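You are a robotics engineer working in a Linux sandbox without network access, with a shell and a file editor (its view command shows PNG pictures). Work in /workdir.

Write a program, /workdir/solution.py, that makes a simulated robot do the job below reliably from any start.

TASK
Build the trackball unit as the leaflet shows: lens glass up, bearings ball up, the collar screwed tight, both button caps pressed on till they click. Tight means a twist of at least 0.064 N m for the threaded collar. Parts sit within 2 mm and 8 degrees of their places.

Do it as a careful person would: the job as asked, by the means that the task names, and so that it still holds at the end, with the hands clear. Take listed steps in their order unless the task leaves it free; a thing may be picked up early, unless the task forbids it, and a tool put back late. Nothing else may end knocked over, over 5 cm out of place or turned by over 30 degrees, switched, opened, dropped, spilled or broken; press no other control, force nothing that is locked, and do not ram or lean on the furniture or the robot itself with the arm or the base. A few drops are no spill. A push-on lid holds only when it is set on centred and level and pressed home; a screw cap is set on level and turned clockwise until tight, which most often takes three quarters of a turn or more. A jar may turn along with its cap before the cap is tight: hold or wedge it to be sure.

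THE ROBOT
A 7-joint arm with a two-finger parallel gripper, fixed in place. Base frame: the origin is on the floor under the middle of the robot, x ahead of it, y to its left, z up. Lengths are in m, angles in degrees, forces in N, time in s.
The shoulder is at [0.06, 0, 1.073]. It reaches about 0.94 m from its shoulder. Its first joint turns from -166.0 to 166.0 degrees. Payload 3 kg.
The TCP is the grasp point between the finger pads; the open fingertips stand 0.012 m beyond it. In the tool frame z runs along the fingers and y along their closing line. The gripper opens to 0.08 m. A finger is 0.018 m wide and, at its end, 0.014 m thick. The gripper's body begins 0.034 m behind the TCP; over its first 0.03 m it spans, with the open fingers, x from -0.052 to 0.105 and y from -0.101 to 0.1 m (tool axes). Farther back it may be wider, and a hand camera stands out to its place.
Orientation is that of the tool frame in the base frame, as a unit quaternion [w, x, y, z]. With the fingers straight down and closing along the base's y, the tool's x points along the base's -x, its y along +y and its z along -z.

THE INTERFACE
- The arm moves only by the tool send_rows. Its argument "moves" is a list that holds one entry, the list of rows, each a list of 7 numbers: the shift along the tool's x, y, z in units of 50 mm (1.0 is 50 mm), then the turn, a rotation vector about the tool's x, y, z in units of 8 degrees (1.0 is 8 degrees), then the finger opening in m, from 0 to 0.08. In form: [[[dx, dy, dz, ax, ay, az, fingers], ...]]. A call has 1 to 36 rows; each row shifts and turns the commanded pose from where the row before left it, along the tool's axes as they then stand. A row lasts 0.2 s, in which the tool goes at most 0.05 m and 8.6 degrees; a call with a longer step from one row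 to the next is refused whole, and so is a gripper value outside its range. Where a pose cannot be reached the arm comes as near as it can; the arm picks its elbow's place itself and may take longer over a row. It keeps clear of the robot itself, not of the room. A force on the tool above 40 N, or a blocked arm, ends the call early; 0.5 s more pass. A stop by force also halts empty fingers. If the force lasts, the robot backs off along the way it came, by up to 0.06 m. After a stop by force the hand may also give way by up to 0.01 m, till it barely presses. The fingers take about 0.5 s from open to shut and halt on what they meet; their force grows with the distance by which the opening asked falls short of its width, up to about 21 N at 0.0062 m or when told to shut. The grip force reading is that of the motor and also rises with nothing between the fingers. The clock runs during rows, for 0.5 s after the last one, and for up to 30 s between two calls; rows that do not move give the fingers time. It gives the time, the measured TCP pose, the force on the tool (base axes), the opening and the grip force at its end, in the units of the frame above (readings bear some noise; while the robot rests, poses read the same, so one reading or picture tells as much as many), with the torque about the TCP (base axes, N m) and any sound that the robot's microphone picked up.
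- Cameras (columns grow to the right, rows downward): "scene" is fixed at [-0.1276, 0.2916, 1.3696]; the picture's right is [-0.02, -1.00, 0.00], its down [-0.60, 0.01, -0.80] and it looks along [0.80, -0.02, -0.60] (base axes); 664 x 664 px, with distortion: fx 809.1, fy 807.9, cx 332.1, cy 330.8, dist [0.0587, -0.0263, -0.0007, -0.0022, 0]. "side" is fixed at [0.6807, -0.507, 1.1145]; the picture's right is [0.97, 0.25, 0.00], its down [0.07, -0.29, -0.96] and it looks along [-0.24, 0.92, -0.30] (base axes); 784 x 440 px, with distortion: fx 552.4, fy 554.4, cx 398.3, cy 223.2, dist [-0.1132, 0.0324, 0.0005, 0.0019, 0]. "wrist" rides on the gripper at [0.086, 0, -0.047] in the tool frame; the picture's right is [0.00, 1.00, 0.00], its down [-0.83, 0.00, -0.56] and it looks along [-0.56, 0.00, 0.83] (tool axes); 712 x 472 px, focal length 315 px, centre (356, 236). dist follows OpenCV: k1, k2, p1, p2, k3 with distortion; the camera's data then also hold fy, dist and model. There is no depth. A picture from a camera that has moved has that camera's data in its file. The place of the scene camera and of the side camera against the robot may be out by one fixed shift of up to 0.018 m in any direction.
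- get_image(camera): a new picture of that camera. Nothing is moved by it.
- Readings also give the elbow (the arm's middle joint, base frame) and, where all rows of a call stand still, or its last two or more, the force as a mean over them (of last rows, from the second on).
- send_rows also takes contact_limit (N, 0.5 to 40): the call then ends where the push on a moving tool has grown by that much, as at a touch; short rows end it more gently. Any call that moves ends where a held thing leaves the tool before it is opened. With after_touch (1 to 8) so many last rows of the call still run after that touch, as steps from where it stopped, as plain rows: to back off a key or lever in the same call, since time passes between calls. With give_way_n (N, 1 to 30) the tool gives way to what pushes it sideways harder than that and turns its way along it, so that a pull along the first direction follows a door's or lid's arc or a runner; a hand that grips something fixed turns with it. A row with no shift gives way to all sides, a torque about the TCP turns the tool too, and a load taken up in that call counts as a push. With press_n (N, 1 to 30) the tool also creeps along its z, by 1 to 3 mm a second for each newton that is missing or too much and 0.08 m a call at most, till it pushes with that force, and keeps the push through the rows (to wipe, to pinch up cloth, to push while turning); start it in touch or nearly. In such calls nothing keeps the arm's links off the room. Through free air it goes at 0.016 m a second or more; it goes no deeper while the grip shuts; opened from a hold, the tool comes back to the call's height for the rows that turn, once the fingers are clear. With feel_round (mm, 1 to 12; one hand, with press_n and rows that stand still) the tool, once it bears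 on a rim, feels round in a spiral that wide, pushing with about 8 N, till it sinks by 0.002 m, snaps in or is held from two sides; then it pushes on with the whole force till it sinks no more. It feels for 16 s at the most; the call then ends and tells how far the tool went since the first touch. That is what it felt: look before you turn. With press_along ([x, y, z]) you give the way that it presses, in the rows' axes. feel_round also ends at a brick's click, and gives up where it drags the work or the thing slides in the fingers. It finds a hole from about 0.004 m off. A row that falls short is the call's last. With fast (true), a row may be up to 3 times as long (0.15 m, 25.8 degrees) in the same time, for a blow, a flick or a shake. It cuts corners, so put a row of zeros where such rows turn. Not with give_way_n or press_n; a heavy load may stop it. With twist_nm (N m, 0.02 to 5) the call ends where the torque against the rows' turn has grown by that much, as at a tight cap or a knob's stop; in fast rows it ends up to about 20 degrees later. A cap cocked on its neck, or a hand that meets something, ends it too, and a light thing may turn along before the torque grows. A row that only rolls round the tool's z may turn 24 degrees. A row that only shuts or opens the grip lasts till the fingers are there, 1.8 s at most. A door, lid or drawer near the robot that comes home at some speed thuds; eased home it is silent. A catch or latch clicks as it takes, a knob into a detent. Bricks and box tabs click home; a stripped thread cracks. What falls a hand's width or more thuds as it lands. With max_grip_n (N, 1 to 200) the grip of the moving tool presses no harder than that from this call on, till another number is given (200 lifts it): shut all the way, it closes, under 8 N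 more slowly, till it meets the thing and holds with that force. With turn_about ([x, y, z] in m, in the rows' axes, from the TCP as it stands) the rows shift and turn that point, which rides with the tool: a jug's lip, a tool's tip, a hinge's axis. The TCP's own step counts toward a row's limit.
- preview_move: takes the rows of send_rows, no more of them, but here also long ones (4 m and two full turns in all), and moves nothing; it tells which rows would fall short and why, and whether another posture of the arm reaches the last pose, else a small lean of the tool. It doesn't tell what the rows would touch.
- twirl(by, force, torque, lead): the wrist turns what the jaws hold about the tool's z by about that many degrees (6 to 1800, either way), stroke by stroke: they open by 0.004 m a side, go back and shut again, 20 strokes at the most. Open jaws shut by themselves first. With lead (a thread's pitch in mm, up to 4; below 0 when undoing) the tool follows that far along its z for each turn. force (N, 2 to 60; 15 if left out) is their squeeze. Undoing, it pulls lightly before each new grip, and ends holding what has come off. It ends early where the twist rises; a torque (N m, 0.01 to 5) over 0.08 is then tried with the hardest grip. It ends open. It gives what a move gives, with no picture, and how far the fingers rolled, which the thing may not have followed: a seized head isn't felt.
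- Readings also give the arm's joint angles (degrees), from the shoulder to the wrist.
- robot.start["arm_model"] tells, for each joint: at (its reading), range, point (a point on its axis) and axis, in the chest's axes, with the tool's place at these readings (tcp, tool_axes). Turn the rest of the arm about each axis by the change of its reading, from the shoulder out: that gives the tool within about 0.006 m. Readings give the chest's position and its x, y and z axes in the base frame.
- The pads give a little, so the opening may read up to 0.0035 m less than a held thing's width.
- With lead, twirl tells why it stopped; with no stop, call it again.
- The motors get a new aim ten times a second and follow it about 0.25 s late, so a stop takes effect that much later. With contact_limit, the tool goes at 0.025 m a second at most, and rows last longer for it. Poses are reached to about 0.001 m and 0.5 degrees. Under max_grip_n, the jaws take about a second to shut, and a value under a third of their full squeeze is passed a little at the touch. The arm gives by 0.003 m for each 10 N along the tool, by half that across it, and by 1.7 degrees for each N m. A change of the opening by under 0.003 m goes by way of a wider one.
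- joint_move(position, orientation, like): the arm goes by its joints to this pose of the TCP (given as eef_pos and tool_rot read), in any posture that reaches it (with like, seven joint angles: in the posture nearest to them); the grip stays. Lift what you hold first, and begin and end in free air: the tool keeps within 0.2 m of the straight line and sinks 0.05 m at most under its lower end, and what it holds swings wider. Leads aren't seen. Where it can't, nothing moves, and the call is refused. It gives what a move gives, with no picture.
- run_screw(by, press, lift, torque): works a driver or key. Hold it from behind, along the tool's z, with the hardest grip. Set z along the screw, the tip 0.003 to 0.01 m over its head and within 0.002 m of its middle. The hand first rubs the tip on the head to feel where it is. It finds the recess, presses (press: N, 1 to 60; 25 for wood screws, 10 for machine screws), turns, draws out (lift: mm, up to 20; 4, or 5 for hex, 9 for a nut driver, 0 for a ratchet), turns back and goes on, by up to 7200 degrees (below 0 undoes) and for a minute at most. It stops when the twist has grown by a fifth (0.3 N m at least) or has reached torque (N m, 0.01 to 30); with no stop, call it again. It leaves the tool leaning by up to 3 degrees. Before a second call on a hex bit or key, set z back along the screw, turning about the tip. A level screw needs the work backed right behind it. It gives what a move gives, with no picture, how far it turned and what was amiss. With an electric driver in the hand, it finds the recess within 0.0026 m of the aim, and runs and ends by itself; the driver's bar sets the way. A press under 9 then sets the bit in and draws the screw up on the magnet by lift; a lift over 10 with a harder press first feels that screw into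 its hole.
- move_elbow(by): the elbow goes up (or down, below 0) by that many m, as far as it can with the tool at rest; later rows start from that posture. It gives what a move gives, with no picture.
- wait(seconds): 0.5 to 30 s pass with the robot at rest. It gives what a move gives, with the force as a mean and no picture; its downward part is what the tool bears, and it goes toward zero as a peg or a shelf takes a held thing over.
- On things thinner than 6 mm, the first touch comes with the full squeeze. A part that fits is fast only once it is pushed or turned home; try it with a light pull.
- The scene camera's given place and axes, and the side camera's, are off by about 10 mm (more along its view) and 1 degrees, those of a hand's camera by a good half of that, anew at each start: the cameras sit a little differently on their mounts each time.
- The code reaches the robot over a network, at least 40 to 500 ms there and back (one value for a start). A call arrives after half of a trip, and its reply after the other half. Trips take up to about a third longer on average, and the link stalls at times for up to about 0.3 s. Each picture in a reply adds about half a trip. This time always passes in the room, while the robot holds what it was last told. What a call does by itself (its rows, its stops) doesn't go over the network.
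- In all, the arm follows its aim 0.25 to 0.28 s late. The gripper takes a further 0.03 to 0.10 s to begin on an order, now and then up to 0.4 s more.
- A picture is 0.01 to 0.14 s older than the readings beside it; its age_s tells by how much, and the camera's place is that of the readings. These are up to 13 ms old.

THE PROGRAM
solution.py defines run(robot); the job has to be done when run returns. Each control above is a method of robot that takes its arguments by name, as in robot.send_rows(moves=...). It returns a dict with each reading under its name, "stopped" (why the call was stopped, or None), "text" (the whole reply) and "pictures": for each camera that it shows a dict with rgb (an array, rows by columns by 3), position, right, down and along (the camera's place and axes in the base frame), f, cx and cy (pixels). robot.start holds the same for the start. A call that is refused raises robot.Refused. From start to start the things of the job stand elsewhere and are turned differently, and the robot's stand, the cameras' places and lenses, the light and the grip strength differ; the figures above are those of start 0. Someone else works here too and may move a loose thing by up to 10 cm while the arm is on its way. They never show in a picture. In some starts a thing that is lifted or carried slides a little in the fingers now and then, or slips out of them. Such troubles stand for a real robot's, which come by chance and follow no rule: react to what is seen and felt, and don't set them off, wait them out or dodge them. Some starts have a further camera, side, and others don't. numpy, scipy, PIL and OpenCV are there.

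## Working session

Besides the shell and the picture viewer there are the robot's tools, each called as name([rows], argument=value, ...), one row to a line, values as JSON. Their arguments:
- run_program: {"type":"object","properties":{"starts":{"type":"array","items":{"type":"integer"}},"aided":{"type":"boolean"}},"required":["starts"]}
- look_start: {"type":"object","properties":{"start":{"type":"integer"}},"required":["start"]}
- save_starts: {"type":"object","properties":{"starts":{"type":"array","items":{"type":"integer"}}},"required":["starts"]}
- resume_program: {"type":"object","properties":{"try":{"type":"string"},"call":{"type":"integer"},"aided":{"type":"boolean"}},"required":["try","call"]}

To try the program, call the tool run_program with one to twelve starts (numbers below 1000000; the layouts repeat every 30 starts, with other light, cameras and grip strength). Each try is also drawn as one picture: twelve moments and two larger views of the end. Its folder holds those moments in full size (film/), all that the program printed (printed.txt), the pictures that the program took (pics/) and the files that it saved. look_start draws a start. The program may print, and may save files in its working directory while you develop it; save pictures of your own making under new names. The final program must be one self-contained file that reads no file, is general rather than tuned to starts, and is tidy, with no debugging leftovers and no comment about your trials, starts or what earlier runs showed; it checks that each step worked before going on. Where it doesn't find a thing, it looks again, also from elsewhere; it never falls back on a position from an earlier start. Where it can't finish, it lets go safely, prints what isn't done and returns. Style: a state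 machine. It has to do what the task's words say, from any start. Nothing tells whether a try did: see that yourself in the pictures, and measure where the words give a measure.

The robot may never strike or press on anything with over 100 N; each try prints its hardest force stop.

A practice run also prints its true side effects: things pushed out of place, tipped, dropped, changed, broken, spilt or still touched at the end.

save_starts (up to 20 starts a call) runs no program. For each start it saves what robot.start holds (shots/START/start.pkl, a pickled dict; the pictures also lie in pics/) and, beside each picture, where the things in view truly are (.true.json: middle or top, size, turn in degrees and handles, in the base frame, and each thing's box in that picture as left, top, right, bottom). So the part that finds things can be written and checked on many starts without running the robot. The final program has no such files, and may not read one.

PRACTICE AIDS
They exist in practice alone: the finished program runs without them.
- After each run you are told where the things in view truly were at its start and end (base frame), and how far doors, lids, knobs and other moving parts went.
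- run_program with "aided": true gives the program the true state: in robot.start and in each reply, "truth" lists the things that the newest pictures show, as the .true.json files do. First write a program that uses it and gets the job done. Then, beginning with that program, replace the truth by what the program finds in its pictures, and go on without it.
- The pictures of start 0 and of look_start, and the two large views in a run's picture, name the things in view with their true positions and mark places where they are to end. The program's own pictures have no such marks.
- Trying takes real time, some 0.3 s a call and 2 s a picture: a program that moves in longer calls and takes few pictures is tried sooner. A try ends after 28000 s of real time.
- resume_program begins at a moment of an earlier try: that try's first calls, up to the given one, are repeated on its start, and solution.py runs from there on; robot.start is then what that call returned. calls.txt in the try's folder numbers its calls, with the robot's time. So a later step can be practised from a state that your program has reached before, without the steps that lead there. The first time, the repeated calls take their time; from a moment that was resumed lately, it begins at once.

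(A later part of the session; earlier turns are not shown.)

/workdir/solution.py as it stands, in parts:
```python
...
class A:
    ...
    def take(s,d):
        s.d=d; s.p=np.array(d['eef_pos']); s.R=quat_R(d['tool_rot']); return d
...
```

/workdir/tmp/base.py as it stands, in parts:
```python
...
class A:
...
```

View /workdir/tmp/m0.png

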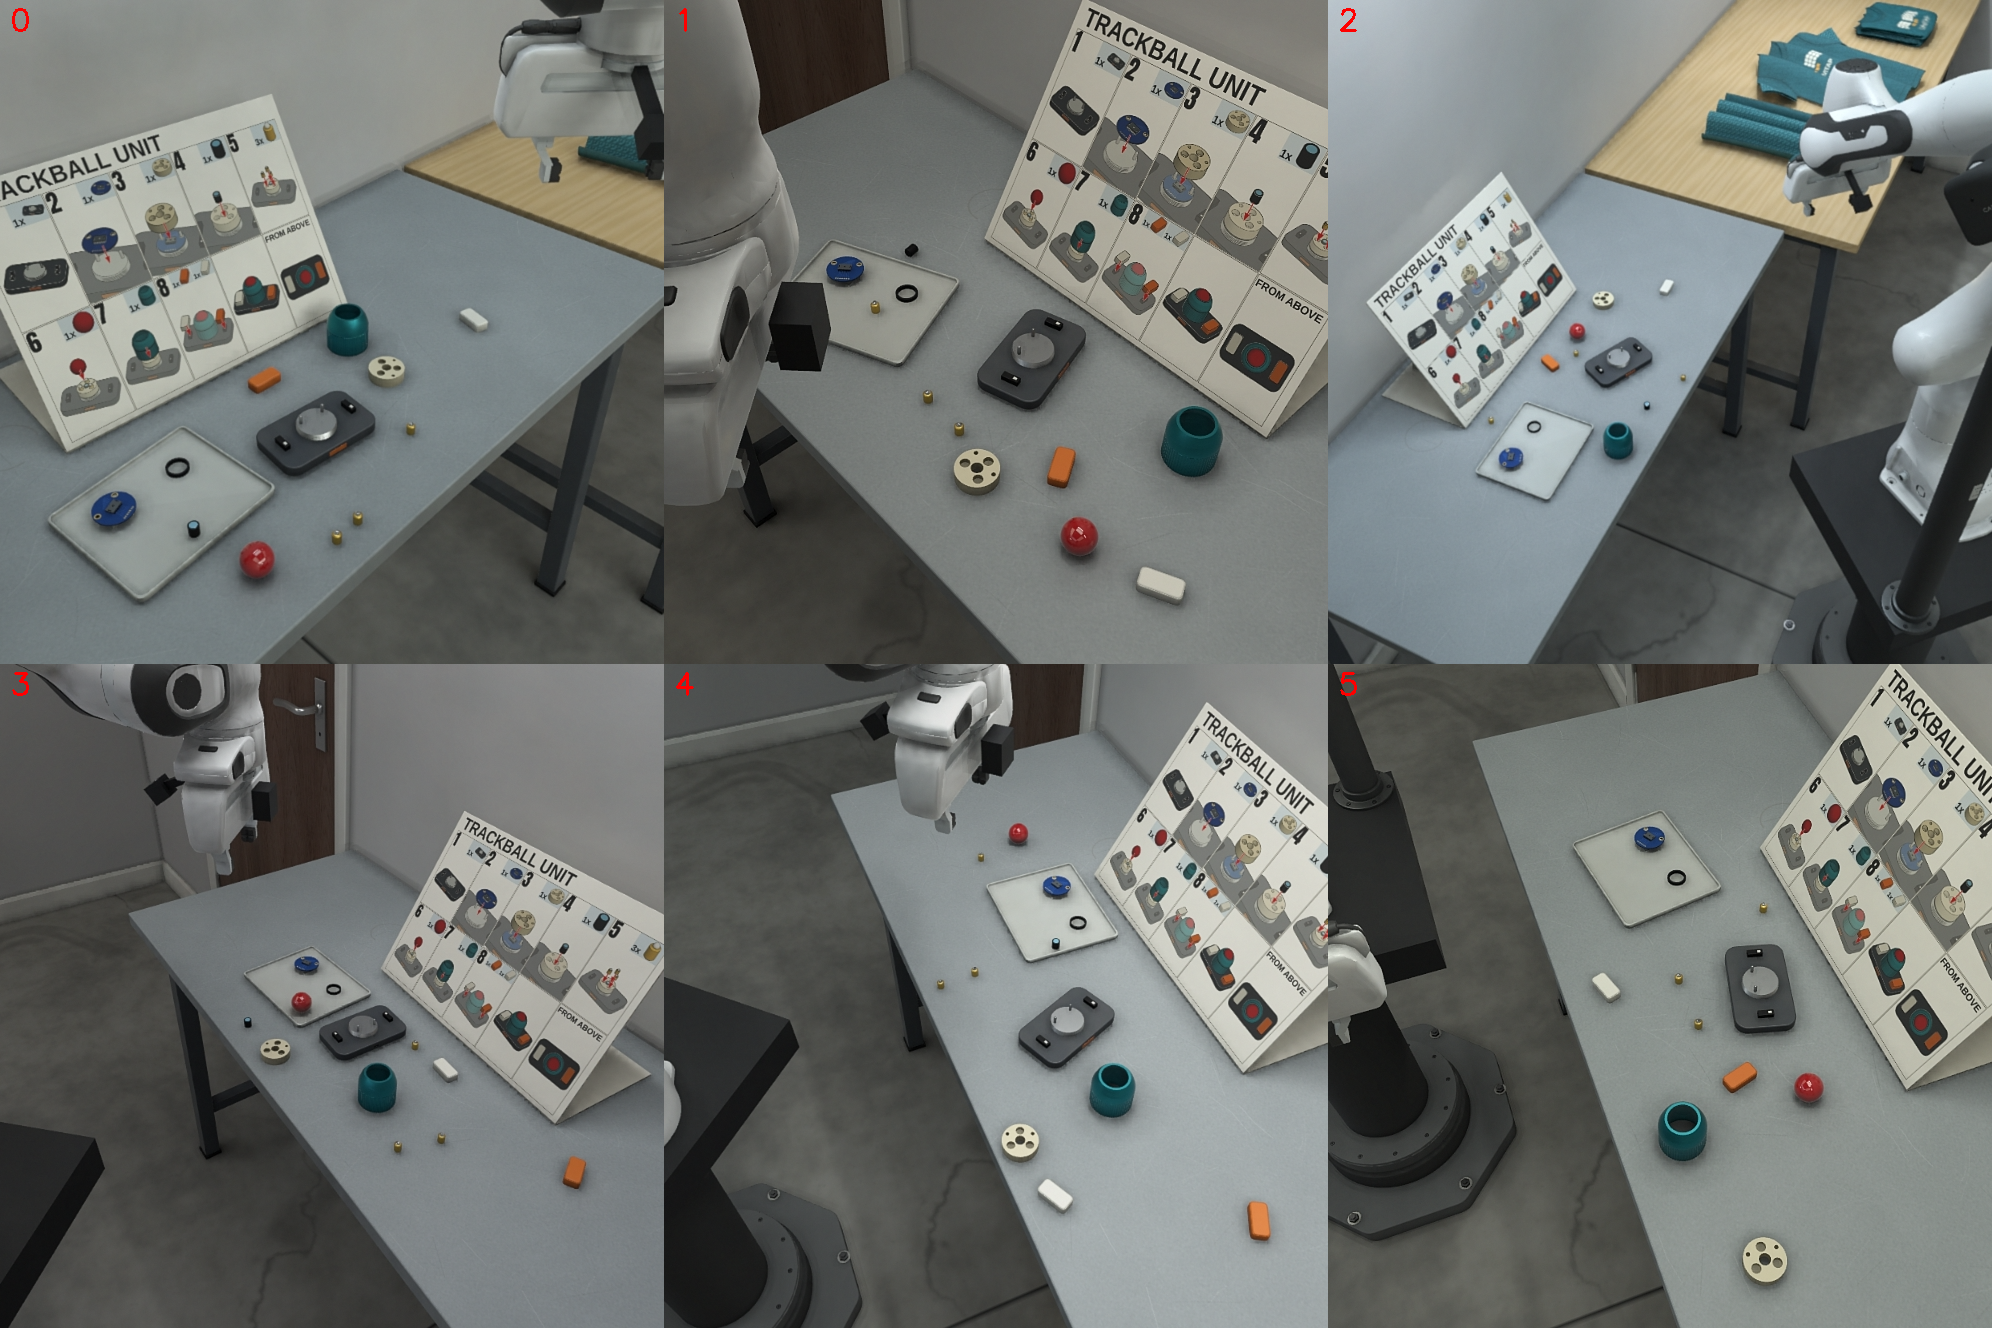

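```bash
cd /workdir; python3 - <<'E'
import json,glob,numpy as np,pickle
for s in range(30):
    T={}
    for f in sorted(glob.glob(f'shots/{s}/pics/*.true.json')):
        for t in json.load(open(f))['things']:
            T[(t['name'],tuple(t['centre']))]=t
    o=[]
    for t in T.values():
        c=np.array(t['centre']); r=np.hypot(c[0]-.06,c[1]); az=np.degrees(np.arctan2(c[1],c[0]-.06))
        n={'weighted foot':'F','blue sensor board':'Bd','bearing carrier':'Ca','lens barrel':'L','ball bearing unit':'u','red ball':'R','threaded collar':'Co','button cap':'cap'}.get(t['name'],t['name'])
        o.append(f"{n}{r*100:.0f}/{az:.0f}"+('T' if t['foot_top_z'][0]>.742 else '')+(f"!{t['tilt']}" if t['tilt']>5 else '')+(f"y{t['yaw']:.0f}" if n=='F' else ''))
    d=pickle.load(open(f'shots/{s}/start.pkl','rb'))
    print(s,len(T),list(d['pictures']),' '.join(o))
E
```

```text
0 11 ['scene', 'wrist', 'side'] F58/33y-52 Bd64/54T Ca63/21 L56/51T u45/41 u53/23 u45/37 R48/50 Co71/22 cap71/8 cap69/33
1 11 ['scene', 'wrist', 'side'] F80/45y61 Bd77/63T Ca66/38 L84/60!90 u68/48 u68/43 u74/58T R70/29 Co85/32 cap74/24 cap73/35
2 11 ['scene', 'wrist', 'side'] F61/47y-70 Bd75/70T Ca74/35 L52/55 u80/63 u70/47 u48/45 R73/44 Co56/66 cap66/25 cap74/51
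3 12 ['scene', 'wrist', 'side'] F64/50y-137 Bd71/67T Ca51/56 L53/64 u57/29 u63/29 u69/44 R61/60T Co58/39 cap70/39 cap77/22 small parts tray67/64
4 13 ['scene', 'wrist', 'side'] F58/37y67 Bd70/59T Ca49/18 L62/51T u44/52 u66/71 u49/52 R74/70 Co61/25 cap54/12 cap77/13 small parts tray66/57 leaflet84/43
5 10 ['scene', 'wrist', 'side'] F67/61y165 Bd54/87T Ca79/35 u57/61 u61/54 u68/72 R75/50 Co65/41 cap48/57 cap68/49
6 12 ['scene', 'wrist', 'side'] F62/38y92 Bd74/70T Ca51/62 L81/65 u62/69 u77/54 u82/73 R69/74T Co57/51 cap71/25 cap60/18 small parts tray70/68
7 11 ['scene', 'wrist', 'side'] F72/47y-115 Bd74/66T Ca76/18 L59/40 u75/57T u59/51 u81/61 R64/36 Co72/35 cap62/29 cap79/38
8 12 ['scene', 'wrist', 'side'] F75/44y172 Bd72/65T Ca68/13 L87/64 u66/43 u75/36 u66/51 R81/72 Co59/46 cap67/27 cap72/23 small parts tray68/62
9 11 ['scene', 'wrist', 'side'] F58/5y146 Bd76/21T Ca58/18 L58/25 u75/29 u60/-8 u61/-4 R65/29 Co68/-12 cap77/-19 cap74/4
10 11 ['scene', 'wrist', 'side'] F65/51y-108 Bd77/67T Ca52/41 L58/64 u79/62T u55/47 u62/71 R54/55 Co66/32 cap60/39 cap67/41
11 11 ['scene', 'wrist', 'side'] F70/49y-98 Bd75/67T Ca73/30 L75/58T u79/58 u70/35 u57/70 R57/55 Co66/25 cap57/15 cap50/50
12 11 ['scene', 'wrist', 'side'] F76/40y108 Bd79/64T Ca74/17 L57/62 u55/43 u66/44 u75/57T R57/33 Co68/23 cap81/29 cap64/39
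13 11 ['scene', 'wrist', 'side'] F60/63y-44 Bd76/60T Ca61/40 L74/46 u85/59 u71/67 u69/45 R70/36 Co70/13 cap78/46 cap78/32
14 11 ['scene', 'wrist', 'side'] F80/-13y167 Bd79/10T Ca65/-8 L59/-11 u65/-20 u71/-5 u82/-7 R62/-0 Co72/-22 cap83/-23 cap77/-4
15 12 ['scene', 'wrist', 'side'] F67/39y123 Bd77/59T Ca58/22 L55/31 u65/25 u76/35 u71/48!90 R56/39 Co72/21 cap74/15 cap74/30 small parts tray73/57
16 13 ['scene', 'wrist', 'side'] F73/46y-148 Bd78/68T Ca87/29 L64/68 u61/51 u61/36 u71/56 R86/72 Co61/31 cap72/25 cap56/54 small parts tray74/66 leaflet93/51
17 12 ['scene', 'wrist', 'side'] F69/36y151 Bd65/63T Ca54/40 L50/56 u58/49 u61/39 u70/49 R57/62T Co71/17 cap80/22 cap78/28 small parts tray61/60
18 11 ['scene', 'wrist', 'side'] F72/41y-110 Bd77/65T Ca87/25 L80/48 u58/63 u86/69 u59/51 R77/73 Co65/29 cap59/40 cap68/23
19 12 ['scene', 'wrist', 'side'] F66/35y122 Bd67/69T Ca53/24 L63/53 u52/50 u67/77 u46/57 R67/47 Co66/19 cap56/39 cap58/48 small parts tray63/67
20 11 ['scene', 'wrist', 'side'] F69/29y130 Bd63/57T Ca79/17 L56/40 u61/28 u62/23 u54/20 R55/35 Co66/17 cap78/30 cap74/8
21 11 ['scene', 'wrist', 'side'] F69/46y46 Bd72/61T Ca55/28 L60/44 u55/61 u72/73 u58/64 R53/53 Co54/44 cap72/14 cap70/34
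22 11 ['scene', 'wrist', 'side'] F55/48y149 Bd66/68T Ca49/32 L67/78 u77/67 u50/64 u65/75!90 R67/60T Co59/9 cap71/18 cap57/31
23 13 ['scene', 'wrist', 'side'] F57/49y-75 Bd72/66T Ca62/38 L54/63 u73/45 u61/75 u52/38 R72/34 Co62/29 cap67/46 cap57/22 small parts tray68/64 leaflet87/45
24 11 ['scene', 'wrist', 'side'] F74/36y111 Bd80/62T Ca84/26 L56/54 u72/73 u77/57T u62/56 R55/49 Co70/48 cap66/17 cap65/23
25 12 ['scene', 'wrist', 'side'] F63/37y-50 Bd60/62T Ca55/25 L67/51 u49/33 u52/35 u68/68 R55/52T Co70/26 cap48/45 cap66/9 small parts tray56/60
26 12 ['scene', 'wrist', 'side'] F62/41y-126 Bd71/62T Ca71/31 L80/68 u57/72 u55/65 u74/38 R62/49 Co80/21 cap52/48 cap66/23 small parts tray67/60
27 11 ['scene', 'wrist', 'side'] F58/62y-50 Bd75/78T Ca77/40 L55/52 u79/83 u53/67 u56/83 R56/77 Co62/46 cap53/43 cap58/35
28 11 ['scene', 'wrist', 'side'] F77/39y105 Bd75/58T Ca67/20 L65/36 u65/31 u66/40 u69/31 R55/51 Co57/33 cap76/22 cap75/9
29 11 ['scene', 'wrist', 'side'] F57/50y137 Bd77/66T Ca63/25 L72/51 u66/49 u68/52 u73/63T R86/64 Co66/36 cap71/28 cap75/21
```

```bash
cd /workdir; python3 - <<'E'
import pickle,cv2,numpy as np
L=pickle.load(open('runs/003_start0/log.pkl','rb'))
print([(l['tag'],l['p'].round(2).tolist()) for l in L])
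L6=pickle.load(open('runs/006_start0/log.pkl','rb'))
print([(i,l['tag']) for i,l in enumerate(L6)])
ims=[L[0],L[2],L6[9],L6[13]]
ims=[l['pic']['rgb'][:,:,::-1] for l in ims]
cv2.imwrite('tmp/a.png',np.vstack([np.hstack(ims[:2]),np.hstack(ims[2:])]))
for s in (0,1,5,9,14,27):
    d=pickle.load(open(f'shots/{s}/start.pkl','rb')); print(s,d['eef_pos'],d['tool_rot'],d['joint angles'],np.round(d['pictures']['scene']['position'],2),np.round(d['pictures']['side']['position'],2),d['pictures']['wrist']['f'])
print(d['arm_model'])
print({k:v for k,v in d['pictures']['wrist'].items() if k!='rgb'})
print({k:v for k,v in d['pictures']['scene'].items() if k!='rgb'})
E
```

```text
[('over', [0.5, 0.3, 1.0]), ('leaf', [0.68, 0.31, 0.86]), ('leaf', [0.72, 0.34, 0.95]), ('leaf', [0.6, 0.39, 0.86]), ('leaf', [0.64, 0.43, 0.95]), ('leaf', [0.52, 0.47, 0.86]), ('leaf', [0.55, 0.51, 0.95]), ('weighted foot', [0.55, 0.31, 0.8]), ('blue sensor board', [0.43, 0.52, 0.78]), ('bearing carrier', [0.65, 0.22, 0.78]), ('lens barrel', [0.41, 0.43, 0.78]), ('ball bearing unit', [0.4, 0.29, 0.78]), ('ball bearing unit', [0.55, 0.2, 0.78]), ('ball bearing unit', [0.42, 0.27, 0.78]), ('red ball', [0.36, 0.37, 0.8]), ('threaded collar', [0.72, 0.27, 0.82]), ('button cap', [0.76, 0.1, 0.78]), ('button cap', [0.64, 0.38, 0.78])]
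[(0, 'board_hand'), (1, 'board_hover'), (2, 'board_in'), (3, 'board_done'), (4, 'carrier_hand'), (5, 'carrier_hover'), (6, 'carrier_in'), (7, 'carrier_done'), (8, 'lens_hand'), (9, 'lens_hover'), (10, 'lens_in'), (11, 'lens_done'), (12, 'unit_hand'), (13, 'unit_hover'), (14, 'unit_in'), (15, 'unit_done'), (16, 'unit_hand'), (17, 'unit_hover'), (18, 'unit_in'), (19, 'unit_done'), (20, 'unit_hand'), (21, 'unit_hover'), (22, 'unit_in'), (23, 'unit_done')]
0 [0.5344, 0.0507, 1.0719] [0.0, 0.0, 1.0, 0.0] [5.5, -12.0, 0.6, 131.9, 0.1, 60.1, 6.0] [-0.13  0.29  1.37] [ 0.68 -0.51  1.11] 315.4
1 [0.4512, 0.2511, 1.0412] [0.0, 0.0, 1.0, 0.0] [32.3, -12.1, 0.4, 136.9, 0.1, 55.2, 32.6] [ 0.64 -0.08  1.45] [-0.18  0.65  1.13] 315.4
5 [0.4646, 0.091, 1.0021] [0.0, 0.0, 1.0, 0.0] [12.5, -17.6, 0.2, 148.7, 0.1, 49.0, 12.7] [0.93 0.27 1.6 ] [ 1.07 -0.12  1.07] 315.4
9 [0.4504, -0.1803, 1.0636] [0.0, 0.0, 1.0, 0.0] [1.4, -21.8, -24.7, 140.7, -10.4, 59.7, -16.5] [ 0.47 -0.76  1.08] [0.43 0.84 1.08] 315.4
14 [0.2801, -0.3354, 1.0129] [0.0, 0.0, 1.0, 0.0] [-55.6, -21.2, -1.2, 150.2, -0.6, 51.0, -56.3] [ 0.32 -0.67  1.45] [0.53 0.7  1.19] 315.4
27 [0.3644, 0.3147, 1.0455] [0.0, 0.0, 1.0, 0.0] [44.1, -17.2, 1.8, 141.3, 0.6, 55.9, 45.4] [-0.4   0.58  1.45] [ 0.51 -0.31  1.15] 315.4
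{'at': [44.08, -17.19, 1.79, 141.27, 0.64, 55.91, 45.44], 'range': [[-164.0, 164.0], [-99.0, 99.0], [-164.0, 164.0], [6.0, 174.0], [-164.0, 164.0], [-33.0, 179.0], [-209.0, 119.0]], 'point': [[0.06, 0.0, 0.0], [0.06, 0.0, 0.0], [-0.0071, -0.065, 0.3019], [0.0477, -0.0083, 0.3263], [0.3027, 0.2519, 0.1794], [0.3027, 0.2519, 0.1794], [0.3644, 0.3146, 0.0724]], 'axis': [[0.0, 0.0, 1.0], [-0.6957, 0.7183, 0.0], [-0.2123, -0.2056, 0.9553], [-0.7168, 0.6972, -0.0092], [0.5812, 0.5901, -0.5604], [-0.7125, 0.7017, 0.0], [0.0001, 0.0001, -1.0]], 'slides': [False, False, False, False, False, False, False], 'tcp': [0.3644, 0.3146, -0.0276], 'tool_axes': [[-1.0, 0.0002, -0.0001], [0.0002, 1.0, 0.0001], [0.0001, 0.0001, -1.0]]}
{'position': array([0.2786, 0.3146, 1.0927]), 'right': array([1.3e-03, 1.0e+00, 4.0e-04]), 'down': array([ 0.8275, -0.0012,  0.5615]), 'along': array([ 5.615e-01, -4.000e-04, -8.275e-01]), 'f': 315.4, 'cx': 356.0, 'cy': 236.0, 'age_s': 0.029}
{'position': array([-0.3973,  0.584 ,  1.4522]), 'right': array([-0.0882, -0.9961,  0.    ]), 'down': array([-0.6026,  0.0534, -0.7962]), 'along': array([ 0.7931, -0.0703, -0.605 ]), 'f': 876.5, 'cx': 332.1, 'cy': 330.8, 'fy': 875.1, 'dist': array([ 0.0587, -0.0263, -0.0007, -0.0022,  0.    ]), 'model': 'radial', 'age_s': 0.021}
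```

View /workdir/tmp/a.png

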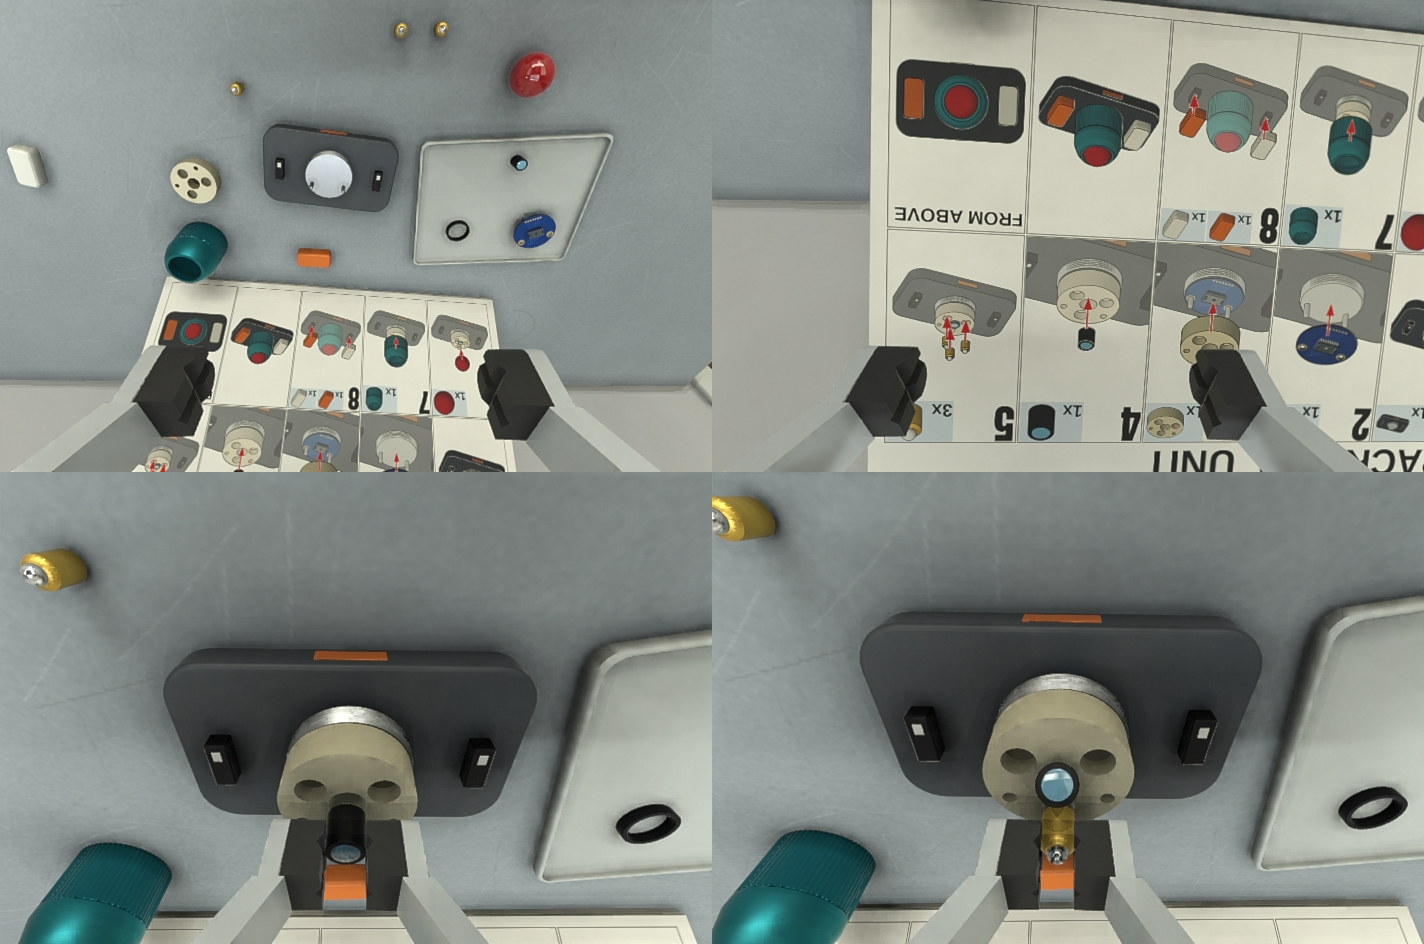

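```bash
cd /workdir; mkdir -p src; python3 - <<'E'
import pickle,glob,numpy as np,cv2,json
from scipy.spatial.transform import Rotation as Rot
P=[];A=[]
for f in glob.glob('runs/*/log.pkl'):
    for l in pickle.load(open(f,'rb')):
        p=l['pic']
        if p['rgb'].shape[1]!=712: continue
        Rc=np.array([p['right'],p['down'],p['along']]).T
        P.append(Rc.T@(p['position']-l['p'])*1000); A.append(Rot.from_matrix(l['R'].T@Rc).as_matrix())
P=np.array(P);A=np.array(A); print(len(P),P.mean(0),P.std(0)); M=A.mean(0); print(M.round(5), np.degrees(np.arcsin(-M[0,2]))); print(M@P.mean(0))
# heading
for s in range(30):
    d=pickle.load(open(f'shots/{s}/start.pkl','rb')); p=d['pictures']['scene']
    hsv=cv2.cvtColor(cv2.GaussianBlur(p['rgb'],(3,3),0),cv2.COLOR_RGB2HSV).astype(int); h,sa,v=hsv.transpose(2,0,1)
    out=[]
    for m in ((h>100)&(h<125)&(sa>130)&(v>45),((h<4)|(h>172))&(sa>150)&(v>70),(h>=7)&(h<16)&(sa>160)&(v>100)):
        y,x=np.nonzero(m); r=np.c_[(x-p['cx'])/p['f'],(y-p['cy'])/p['f'],np.ones(len(x))]@np.array([p['right'],p['down'],p['along']])
        q=p['position']+r*((0.75-p['position'][2])/r[:,2])[:,None]; q=q[:,:2]-[.06,0]; rr=np.hypot(*q.T); k=(rr>.35)&(rr<1.1)
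        out.append((int(k.sum()),round(float(np.median(np.degrees(np.arctan2(q[k,1],q[k,0]))))) if k.any() else None))
    T=[t for t in json.load(open(f'shots/{s}/pics/000_scene.true.json'))['things'] if 'leaf' not in t['name']]
    az=[np.degrees(np.arctan2(t['centre'][1],t['centre'][0]-.06)) for t in T]
    print(s,out,round(min(az)),round(max(az)))
E
```

```text
103 [-1.16572816e-02 -4.43928140e+01 -8.72774385e+01] [0.22743358 0.26918086 0.16302014]
[[ 3.0000e-05 -8.2674e-01 -5.6258e-01]
 [ 1.0000e+00  7.0000e-05 -6.0000e-05]
 [ 9.0000e-05 -5.6258e-01  8.2674e-01]] 34.234168897601805
[ 8.58017329e+01 -9.96674054e-03 -4.71817433e+01]
0 [(960, 54), (1038, 49), (626, 32)] 8 54
1 [(471, 63), (1110, 29), (1053, 34)] 24 63
2 [(264, 69), (127, 44), (115, 51)] 25 70
3 [(180, 66), (353, 58), (539, 22)] 22 67
4 [(290, 57), (404, 57), (775, 13)] 12 71
5 [(390, 87), (771, 51), (749, 50)] 35 87
6 [(273, 71), (309, 64), (226, 40)] 18 74
7 [(223, 67), (380, 38), (320, 39)] 18 66
8 [(200, 66), (275, 72), (408, 24)] 13 72
9 [(117, 21), (307, 23), (448, 2)] -19 29
10 [(194, 69), (402, 58), (486, 42)] 32 71
11 [(278, 64), (380, 52), (414, 46)] 15 70
12 [(89, 63), (724, 34), (571, 38)] 17 64
13 [(634, 60), (492, 44), (256, 33)] 13 67
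14 [(288, 11), (667, 2), (616, -4)] -23 10
15 [(720, 58), (801, 38), (678, 29)] 15 59
16 [(719, 69), (767, 72), (319, 55)] 25 72
17 [(773, 64), (461, 61), (104, 32)] 17 63
18 [(276, 62), (438, 58), (589, 21)] 23 73
19 [(359, 67), (481, 46), (425, 45)] 19 77
20 [(233, 56), (417, 36), (688, 7)] 8 57
21 [(408, 65), (579, 53), (201, 40)] 14 73
22 [(622, 67), (698, 51), (294, 31)] 9 78
23 [(1224, 65), (1009, 33), (850, 20)] 22 75
24 [(352, 63), (404, 50), (221, 26)] 17 73
25 [(169, 62), (468, 54), (1375, 9)] 9 68
26 [(769, 62), (556, 48), (340, 22)] 21 72
27 [(968, 78), (1041, 75), (406, 37)] 35 83
28 [(235, 59), (436, 53), (817, 10)] 9 58
29 [(443, 67), (528, 64), (259, 23)] 21 66
```

```bash
cd /workdir; cat > src/00_head.py <<'E'
"""Builds the trackball unit that the leaflet shows.

Lengths are in millimetres and angles in degrees; only class Arm and class View talk in metres.
"""
import itertools
from dataclasses import dataclass, field, replace

import cv2
import numpy as np
from scipy import ndimage
from scipy.optimize import least_squares
from scipy.spatial.transform import Rotation

UP = np.array([0.0, 0.0, 1.0])
SHOULDER = np.array([60.0, 0.0, 1073.0])
NOMINAL_TABLE = 740.0


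class Trouble(Exception):
    """A step did not work; the state machine looks again and decides what to do."""


# ---------------------------------------------------------------- geometry

def rot_z(angle):
    c, s = np.cos(np.radians(angle)), np.sin(np.radians(angle))
    return np.array([[c, -s, 0], [s, c, 0], [0, 0, 1]])


def rot_y(angle):
    c, s = np.cos(np.radians(angle)), np.sin(np.radians(angle))
    return np.array([[c, 0, s], [0, 1, 0], [-s, 0, c]])


def polar(radius, angle, z=0.0):
    return rot_z(angle) @ [radius, 0, z]


def bearing_of(vector):
    return np.degrees(np.arctan2(vector[1], vector[0]))


def azimuth(point):
    return bearing_of(point - SHOULDER)


def around_robot(radius, angle, z):
    return SHOULDER * [1, 1, 0] + polar(radius, angle, z)


def wrap(angle, low=-180.0, period=360.0):
    return (angle - low) % period + low


def flat(vector):
    """Horizontal length."""
    return np.hypot(vector[..., 0], vector[..., 1])


@dataclass(frozen=True)
class Pose:
    """A tool pose: fingers down, turned by yaw, the camera's side lifted by pitch."""
    p: np.ndarray
    yaw: float
    pitch: float = 0.0

    @property
    def R(self):
        return rot_z(self.yaw) @ np.diag([-1.0, 1.0, -1.0]) @ rot_y(self.pitch)

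    def shifted(self, by):
        return replace(self, p=self.p + by)

    def at_height(self, z):
        return replace(self, p=np.array([self.p[0], self.p[1], z]))

    def turned(self, angle, pivot):
        return Pose(pivot + rot_z(angle) @ (self.p - pivot), self.yaw + angle, self.pitch)

    def unwound(self):
        """The same pose with its yaw in the range that the last joint covers."""
        ahead = azimuth(self.p)
        return replace(self, yaw=ahead + wrap(self.yaw - ahead, -135))

    def towards(self, other, share):
        return Pose(self.p + share * (other.p - self.p), self.yaw + share * (other.yaw - self.yaw),
                    self.pitch + share * (other.pitch - self.pitch))

    def steps_to(self, other, shift, turn):
        count = max(np.linalg.norm(other.p - self.p) / shift,
                    np.hypot(other.yaw - self.yaw, other.pitch - self.pitch) / turn, 1)
        count = int(np.ceil(count - 1e-6))
        return [self.towards(other, (i + 1) / count) for i in range(count)]

    def spare_reach(self):
        """How much farther the arm could stretch; negative where the pose is out of reach."""
        if not -108 <= self.yaw - azimuth(self.p) <= 198:
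            return -100.0
        along = self.R[:, 2]
        flange = self.p - 207 * along
        outward = flange - SHOULDER
        outward -= along * (outward @ along)
        wrist = flange - 88 * outward / np.linalg.norm(outward)
        return 719 - np.linalg.norm(wrist - SHOULDER)


E
cat > src/10_arm.py <<'E'
# ---------------------------------------------------------------- the arm

class Arm:
    """Sends rows and keeps track of the pose that the arm was last told to take."""

    def __init__(self, robot):
        self.robot = robot
        self.reply = robot.start
        self.opening = 1000 * robot.start["grip_width"]
        self.squeeze = 200
        self.clicked = False
        self.aim = self.measured()
        self.aim_axes = self.axes

    @property
    def p(self):
        return 1000 * np.array(self.reply["eef_pos"])

    @property
    def axes(self):
        w, x, y, z = self.reply["tool_rot"]
        return Rotation.from_quat([x, y, z, w]).as_matrix()

    @property
    def width(self):
        return 1000 * self.reply["grip_width"]

    @property
    def force(self):
        return np.array(self.reply.get("mean force", self.reply["wrist_force"]))

    def measured(self):
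        axes = self.axes
        yaw = bearing_of(axes[:, 1]) - 90
        return Pose(self.p, yaw, np.degrees(np.arctan2(axes[2, 0], -axes[2, 2]))).unwound()

    def send(self, rows, **options):
        """Runs the rows; returns why they were stopped, or None."""
        for first in range(0, len(rows), 36):
            batch = [[float(value) for value in row] for row in rows[first:first + 36]]
            self.reply = self.robot.send_rows(moves=[batch], max_grip_n=self.squeeze, **options)
            self.clicked |= any(word in str(self.reply.get("heard")) for word in ("snap", "click"))
            if self.reply["stopped"]:
                return self.reply["stopped"]
        return None

    def move(self, *poses, shift=40, turn=8, rest=0, **options):
        """Goes through the poses in straight lines; returns why it was stopped, or None."""
        rows = []
        for goal in poses:
            for pose in self.aim.steps_to(goal, shift, turn):
                step = self.aim_axes.T @ (pose.p - self.aim.p) / 50
                twist = Rotation.from_matrix(self.aim_axes.T @ pose.R).as_rotvec(degrees=True) / 8
                rows.append([*step, *twist, self.opening / 1000])
                self.aim, self.aim_axes = pose, pose.R
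        stopped = self.send(rows + [[0] * 6 + [self.opening / 1000]] * rest, **options)
        if stopped:
            self.aim_here()
        return stopped

    def aim_here(self):
        self.aim, self.aim_axes = self.measured(), self.axes

    def grip(self, opening, squeeze=None):
        self.opening = float(np.clip(opening, 0, 80))
        self.squeeze = squeeze or self.squeeze
        self.send([[0] * 6 + [self.opening / 1000]])


E
cat > src/dev_survey.py <<'E'
import pickle
def heading(picture):
    hue, sat, val = cv2.cvtColor(cv2.GaussianBlur(picture["rgb"], (3, 3), 0), cv2.COLOR_RGB2HSV).transpose(2, 0, 1)
    out=[]
    p=picture
    for m in ((hue>100)&(hue<125)&(sat>130)&(val>45),((hue<4)|(hue>172))&(sat>150)&(val>70),(hue>=7)&(hue<16)&(sat>160)&(val>100)):
        y,x=np.nonzero(m); r=np.c_[(x-p['cx'])/p['f'],(y-p['cy'])/p['f'],np.ones(len(x))]@np.array([p['right'],p['down'],p['along']])
        q=p['position']+r*((0.75-p['position'][2])/r[:,2])[:,None]; q=q[:,:2]-[.06,0]; rr=np.hypot(*q.T); k=(rr>.35)&(rr<1.1)
        if k.sum()>20: out.append(np.median(np.degrees(np.arctan2(q[k,1],q[k,0]))))
    return np.mean(out)
def run(robot):
    a=Arm(robot); log=[]
    def pic(tag):
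        d=robot.get_image(camera='wrist'); log.append(dict(tag=tag,pic=d['pictures']['wrist'],p=a.p,R=a.axes,truth=d.get('truth'),aim=a.aim.p,yaw=a.aim.yaw,pitch=a.aim.pitch,opening=a.opening))
    h=heading(robot.start['pictures']['scene'])
    for da in (-25,0,25):
        a.move(Pose(around_robot(500,h+da,1000),h+da,5)); pic('far')
    a.move(Pose(around_robot(560,h+20,910),h+110,30)); pic('side')
    for da in (20,0,-20):
        a.move(Pose(around_robot(590,h+da,905),h+da+180,45)); pic('near')
    a.move(Pose(around_robot(560,h-20,910),h-110,30)); pic('side')
    pickle.dump(log,open('log.pkl','wb'))
E
cat src/00_head.py src/10_arm.py src/dev_survey.py > solution.py
```

```text
(no output)
```

run_program(starts=[31,32], aided=true)

```text
start 31: the program ran to its end; ended at 24 s after 16 calls; force stops 0; side effects: none; picture: runs/014_start31/film.png
truly, at the start (base frame, m): weighted foot middle [0.626, 0.56, 0.757], turned 61.0 degrees; blue sensor board middle [0.403, 0.687, 0.755], turned -2.0 degrees; bearing carrier middle [0.575, 0.409, 0.747], turned -53.0 degrees; lens barrel middle [0.476, 0.734, 0.746], turned -33.0 degrees; ball bearing unit middle [0.518, 0.501, 0.748], turned 59.0 degrees; ball bearing unit middle [0.554, 0.461, 0.748], turned 5.0 degrees; ball bearing unit middle [0.447, 0.627, 0.752], turned -34.0 degrees; red ball middle [0.67, 0.338, 0.757], turned 104.0 degrees; threaded collar middle [0.782, 0.444, 0.766], turned -171.0 degrees; button cap middle [0.741, 0.299, 0.746], turned 70.0 degrees; button cap middle [0.656, 0.42, 0.746], turned 165.0 degrees
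truly, at the end (base frame, m): weighted foot middle [0.626, 0.56, 0.757], turned 61.0 degrees; blue sensor board middle [0.403, 0.687, 0.755], turned -2.0 degrees; bearing carrier middle [0.575, 0.409, 0.747], turned -53.0 degrees; lens barrel middle [0.476, 0.734, 0.746], turned -33.0 degrees; ball bearing unit middle [0.518, 0.501, 0.748], turned 59.0 degrees; ball bearing unit middle [0.554, 0.461, 0.748], turned 5.0 degrees; ball bearing unit middle [0.447, 0.627, 0.752], turned -34.0 degrees; red ball middle [0.67, 0.338, 0.757], turned 104.0 degrees; threaded collar middle [0.782, 0.444, 0.766], turned -171.0 degrees; button cap middle [0.741, 0.299, 0.746], turned 70.0 degrees; button cap middle [0.656, 0.42, 0.746], turned 165.0 degrees

start 32: the program ran to its end; ended at 24 s after 16 calls; force stops 0; side effects: none; picture: runs/014_start32/film.png
truly, at the start (base frame, m): weighted foot middle [0.482, 0.445, 0.757], turned -70.0 degrees; blue sensor board middle [0.321, 0.699, 0.755], turned -23.0 degrees; bearing carrier middle [0.664, 0.422, 0.747], turned -20.0 degrees; lens barrel middle [0.357, 0.429, 0.747], turned 179.0 degrees; ball bearing unit middle [0.423, 0.714, 0.748], turned 59.0 degrees; ball bearing unit middle [0.536, 0.518, 0.748], turned -9.0 degrees; ball bearing unit middle [0.402, 0.338, 0.748], turned 32.0 degrees; red ball middle [0.585, 0.501, 0.757], turned -177.0 degrees; threaded collar middle [0.286, 0.508, 0.766], turned -147.0 degrees; button cap middle [0.659, 0.28, 0.746], turned 49.0 degrees; button cap middle [0.528, 0.574, 0.746], turned -68.0 degrees; small parts tray middle [0.331, 0.651, 0.746], turned -43.0 degrees; leaflet middle [0.639, 0.681, 0.873], turned -45.0 degrees
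truly, at the end (base frame, m): weighted foot middle [0.482, 0.445, 0.757], turned -70.0 degrees; blue sensor board middle [0.321, 0.699, 0.755], turned -23.0 degrees; bearing carrier middle [0.664, 0.422, 0.747], turned -20.0 degrees; lens barrel middle [0.357, 0.429, 0.747], turned 179.0 degrees; ball bearing unit middle [0.423, 0.714, 0.748], turned 59.0 degrees; ball bearing unit middle [0.536, 0.518, 0.748], turned -9.0 degrees; ball bearing unit middle [0.402, 0.338, 0.748], turned 32.0 degrees; red ball middle [0.585, 0.501, 0.757], turned -177.0 degrees; threaded collar middle [0.286, 0.508, 0.766], turned -147.0 degrees; button cap middle [0.659, 0.28, 0.746], turned 49.0 degrees; button cap middle [0.528, 0.574, 0.746], turned -68.0 degrees; leaflet middle [0.639, 0.681, 0.873], turned -45.0 degrees; small parts tray middle [0.331, 0.651, 0.746], turned -43.0 degrees
```

```bash
cd /workdir; cat > tmp/show.py <<'E'
import pickle,cv2,numpy as np,sys
L=pickle.load(open(sys.argv[1]+'/log.pkl','rb'))
idx=[int(i) for i in sys.argv[2].split(',')] if len(sys.argv)>2 else range(len(L))
ims=[]
for i in idx:
    im=L[i]['pic']['rgb'][:,:,::-1].copy(); cv2.putText(im,f"{i} {L[i]['tag']}",(5,20),0,.6,(0,0,255),2); ims.append(im)
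n=2 if len(ims)<=4 else 3
while len(ims)%n: ims.append(ims[0]*0)
cv2.imwrite('tmp/a.png',np.vstack([np.hstack(ims[i:i+n]) for i in range(0,len(ims),n)]))
E
python3 tmp/show.py runs/014_start31 0,1,2,4,5,6; python3 - <<'E'
import pickle
for l in pickle.load(open('/workdir/runs/014_start31/log.pkl','rb')): print((l['p']-l['aim']).round(1),end=' ')
E
```

```text
[0.9 1.  0.5] [-0.1  1.6 -1.2] [-0.8 -0.2  1.7] [-0.3 -0.2  0. ] [-0.2 -0.3  0.5] [-1.  -1.2 -0.5] [-0.1 -2.8  0.4] [-0.9 -0.9  0.1] 
```

View /workdir/tmp/a.png

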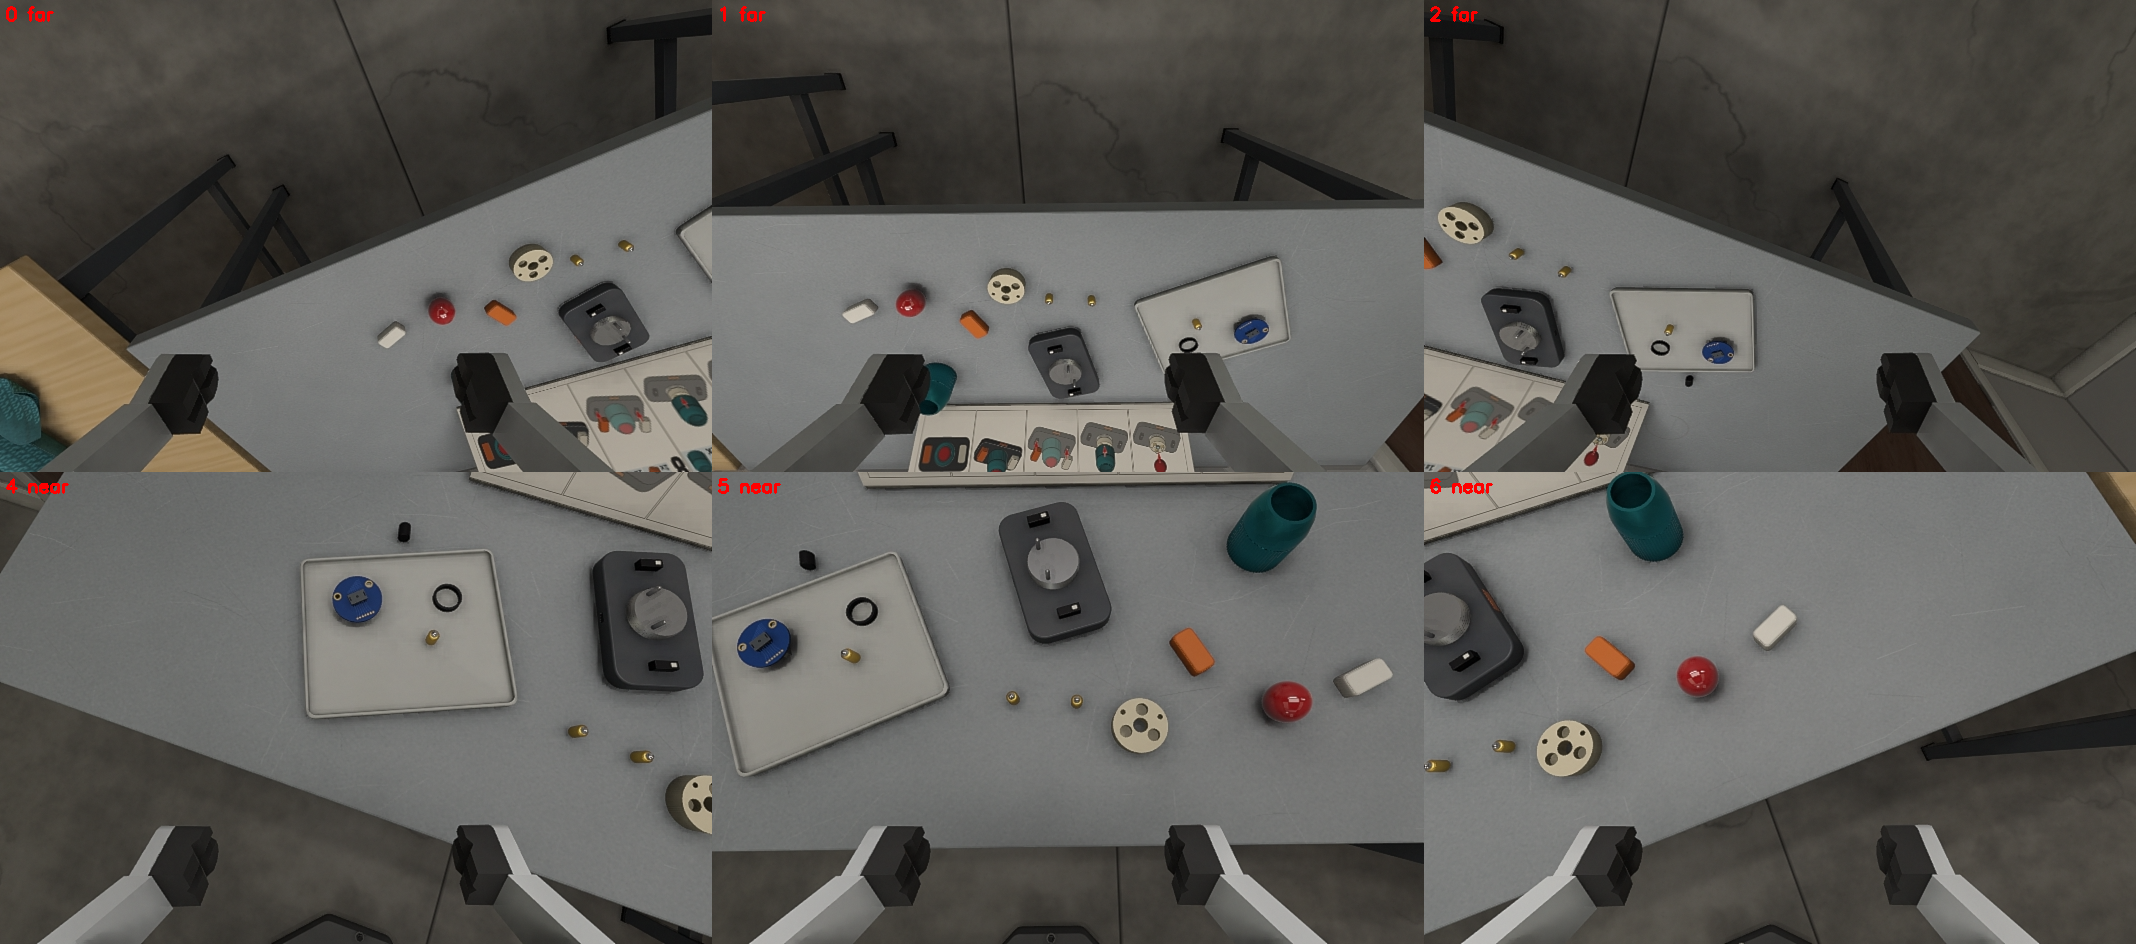

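```bash
cd /workdir; python3 - <<'E'
import pickle,numpy as np
for l in pickle.load(open('/workdir/runs/014_start31/log.pkl','rb')): print((l['pic']['position']*1000-l['R']@[85.8,0,-47.2]-l['p']).round(1),end=' ')
E
sed -i 's/a.move(Pose(around_robot(500,h+da,1000),h+da,5))/a.move(Pose(around_robot(510,h+da,1000),h+da,-6),rest=2)/; s/around_robot(590,h+da,905),h+da+180,45))/around_robot(610,h+da,905),h+da+180,48),rest=2)/; s/,30)); pic/,30),rest=2); pic/' src/dev_survey.py; cat src/00_head.py src/10_arm.py src/dev_survey.py > solution.py; tail -9 solution.py
```

```text
[-0.1 -0.2 -0.1] [-0.2 -0.1  0.1] [ 0.2 -0.1 -0.2] [-0.1  0.2  0.1] [ 0.4 -0.1  0.1] [ 0.  -0.4  0.1] [ 0.4 -0.9 -0.2] [ 0.  -0.  -0.2]         d=robot.get_image(camera='wrist'); log.append(dict(tag=tag,pic=d['pictures']['wrist'],p=a.p,R=a.axes,truth=d.get('truth'),aim=a.aim.p,yaw=a.aim.yaw,pitch=a.aim.pitch,opening=a.opening))
    h=heading(robot.start['pictures']['scene'])
    for da in (-25,0,25):
        a.move(Pose(around_robot(510,h+da,1000),h+da,-6),rest=2); pic('far')
    a.move(Pose(around_robot(560,h+20,910),h+110,30),rest=2); pic('side')
    for da in (20,0,-20):
        a.move(Pose(around_robot(610,h+da,905),h+da+180,48),rest=2); pic('near')
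    a.move(Pose(around_robot(560,h-20,910),h-110,30),rest=2); pic('side')
    pickle.dump(log,open('log.pkl','wb'))
```

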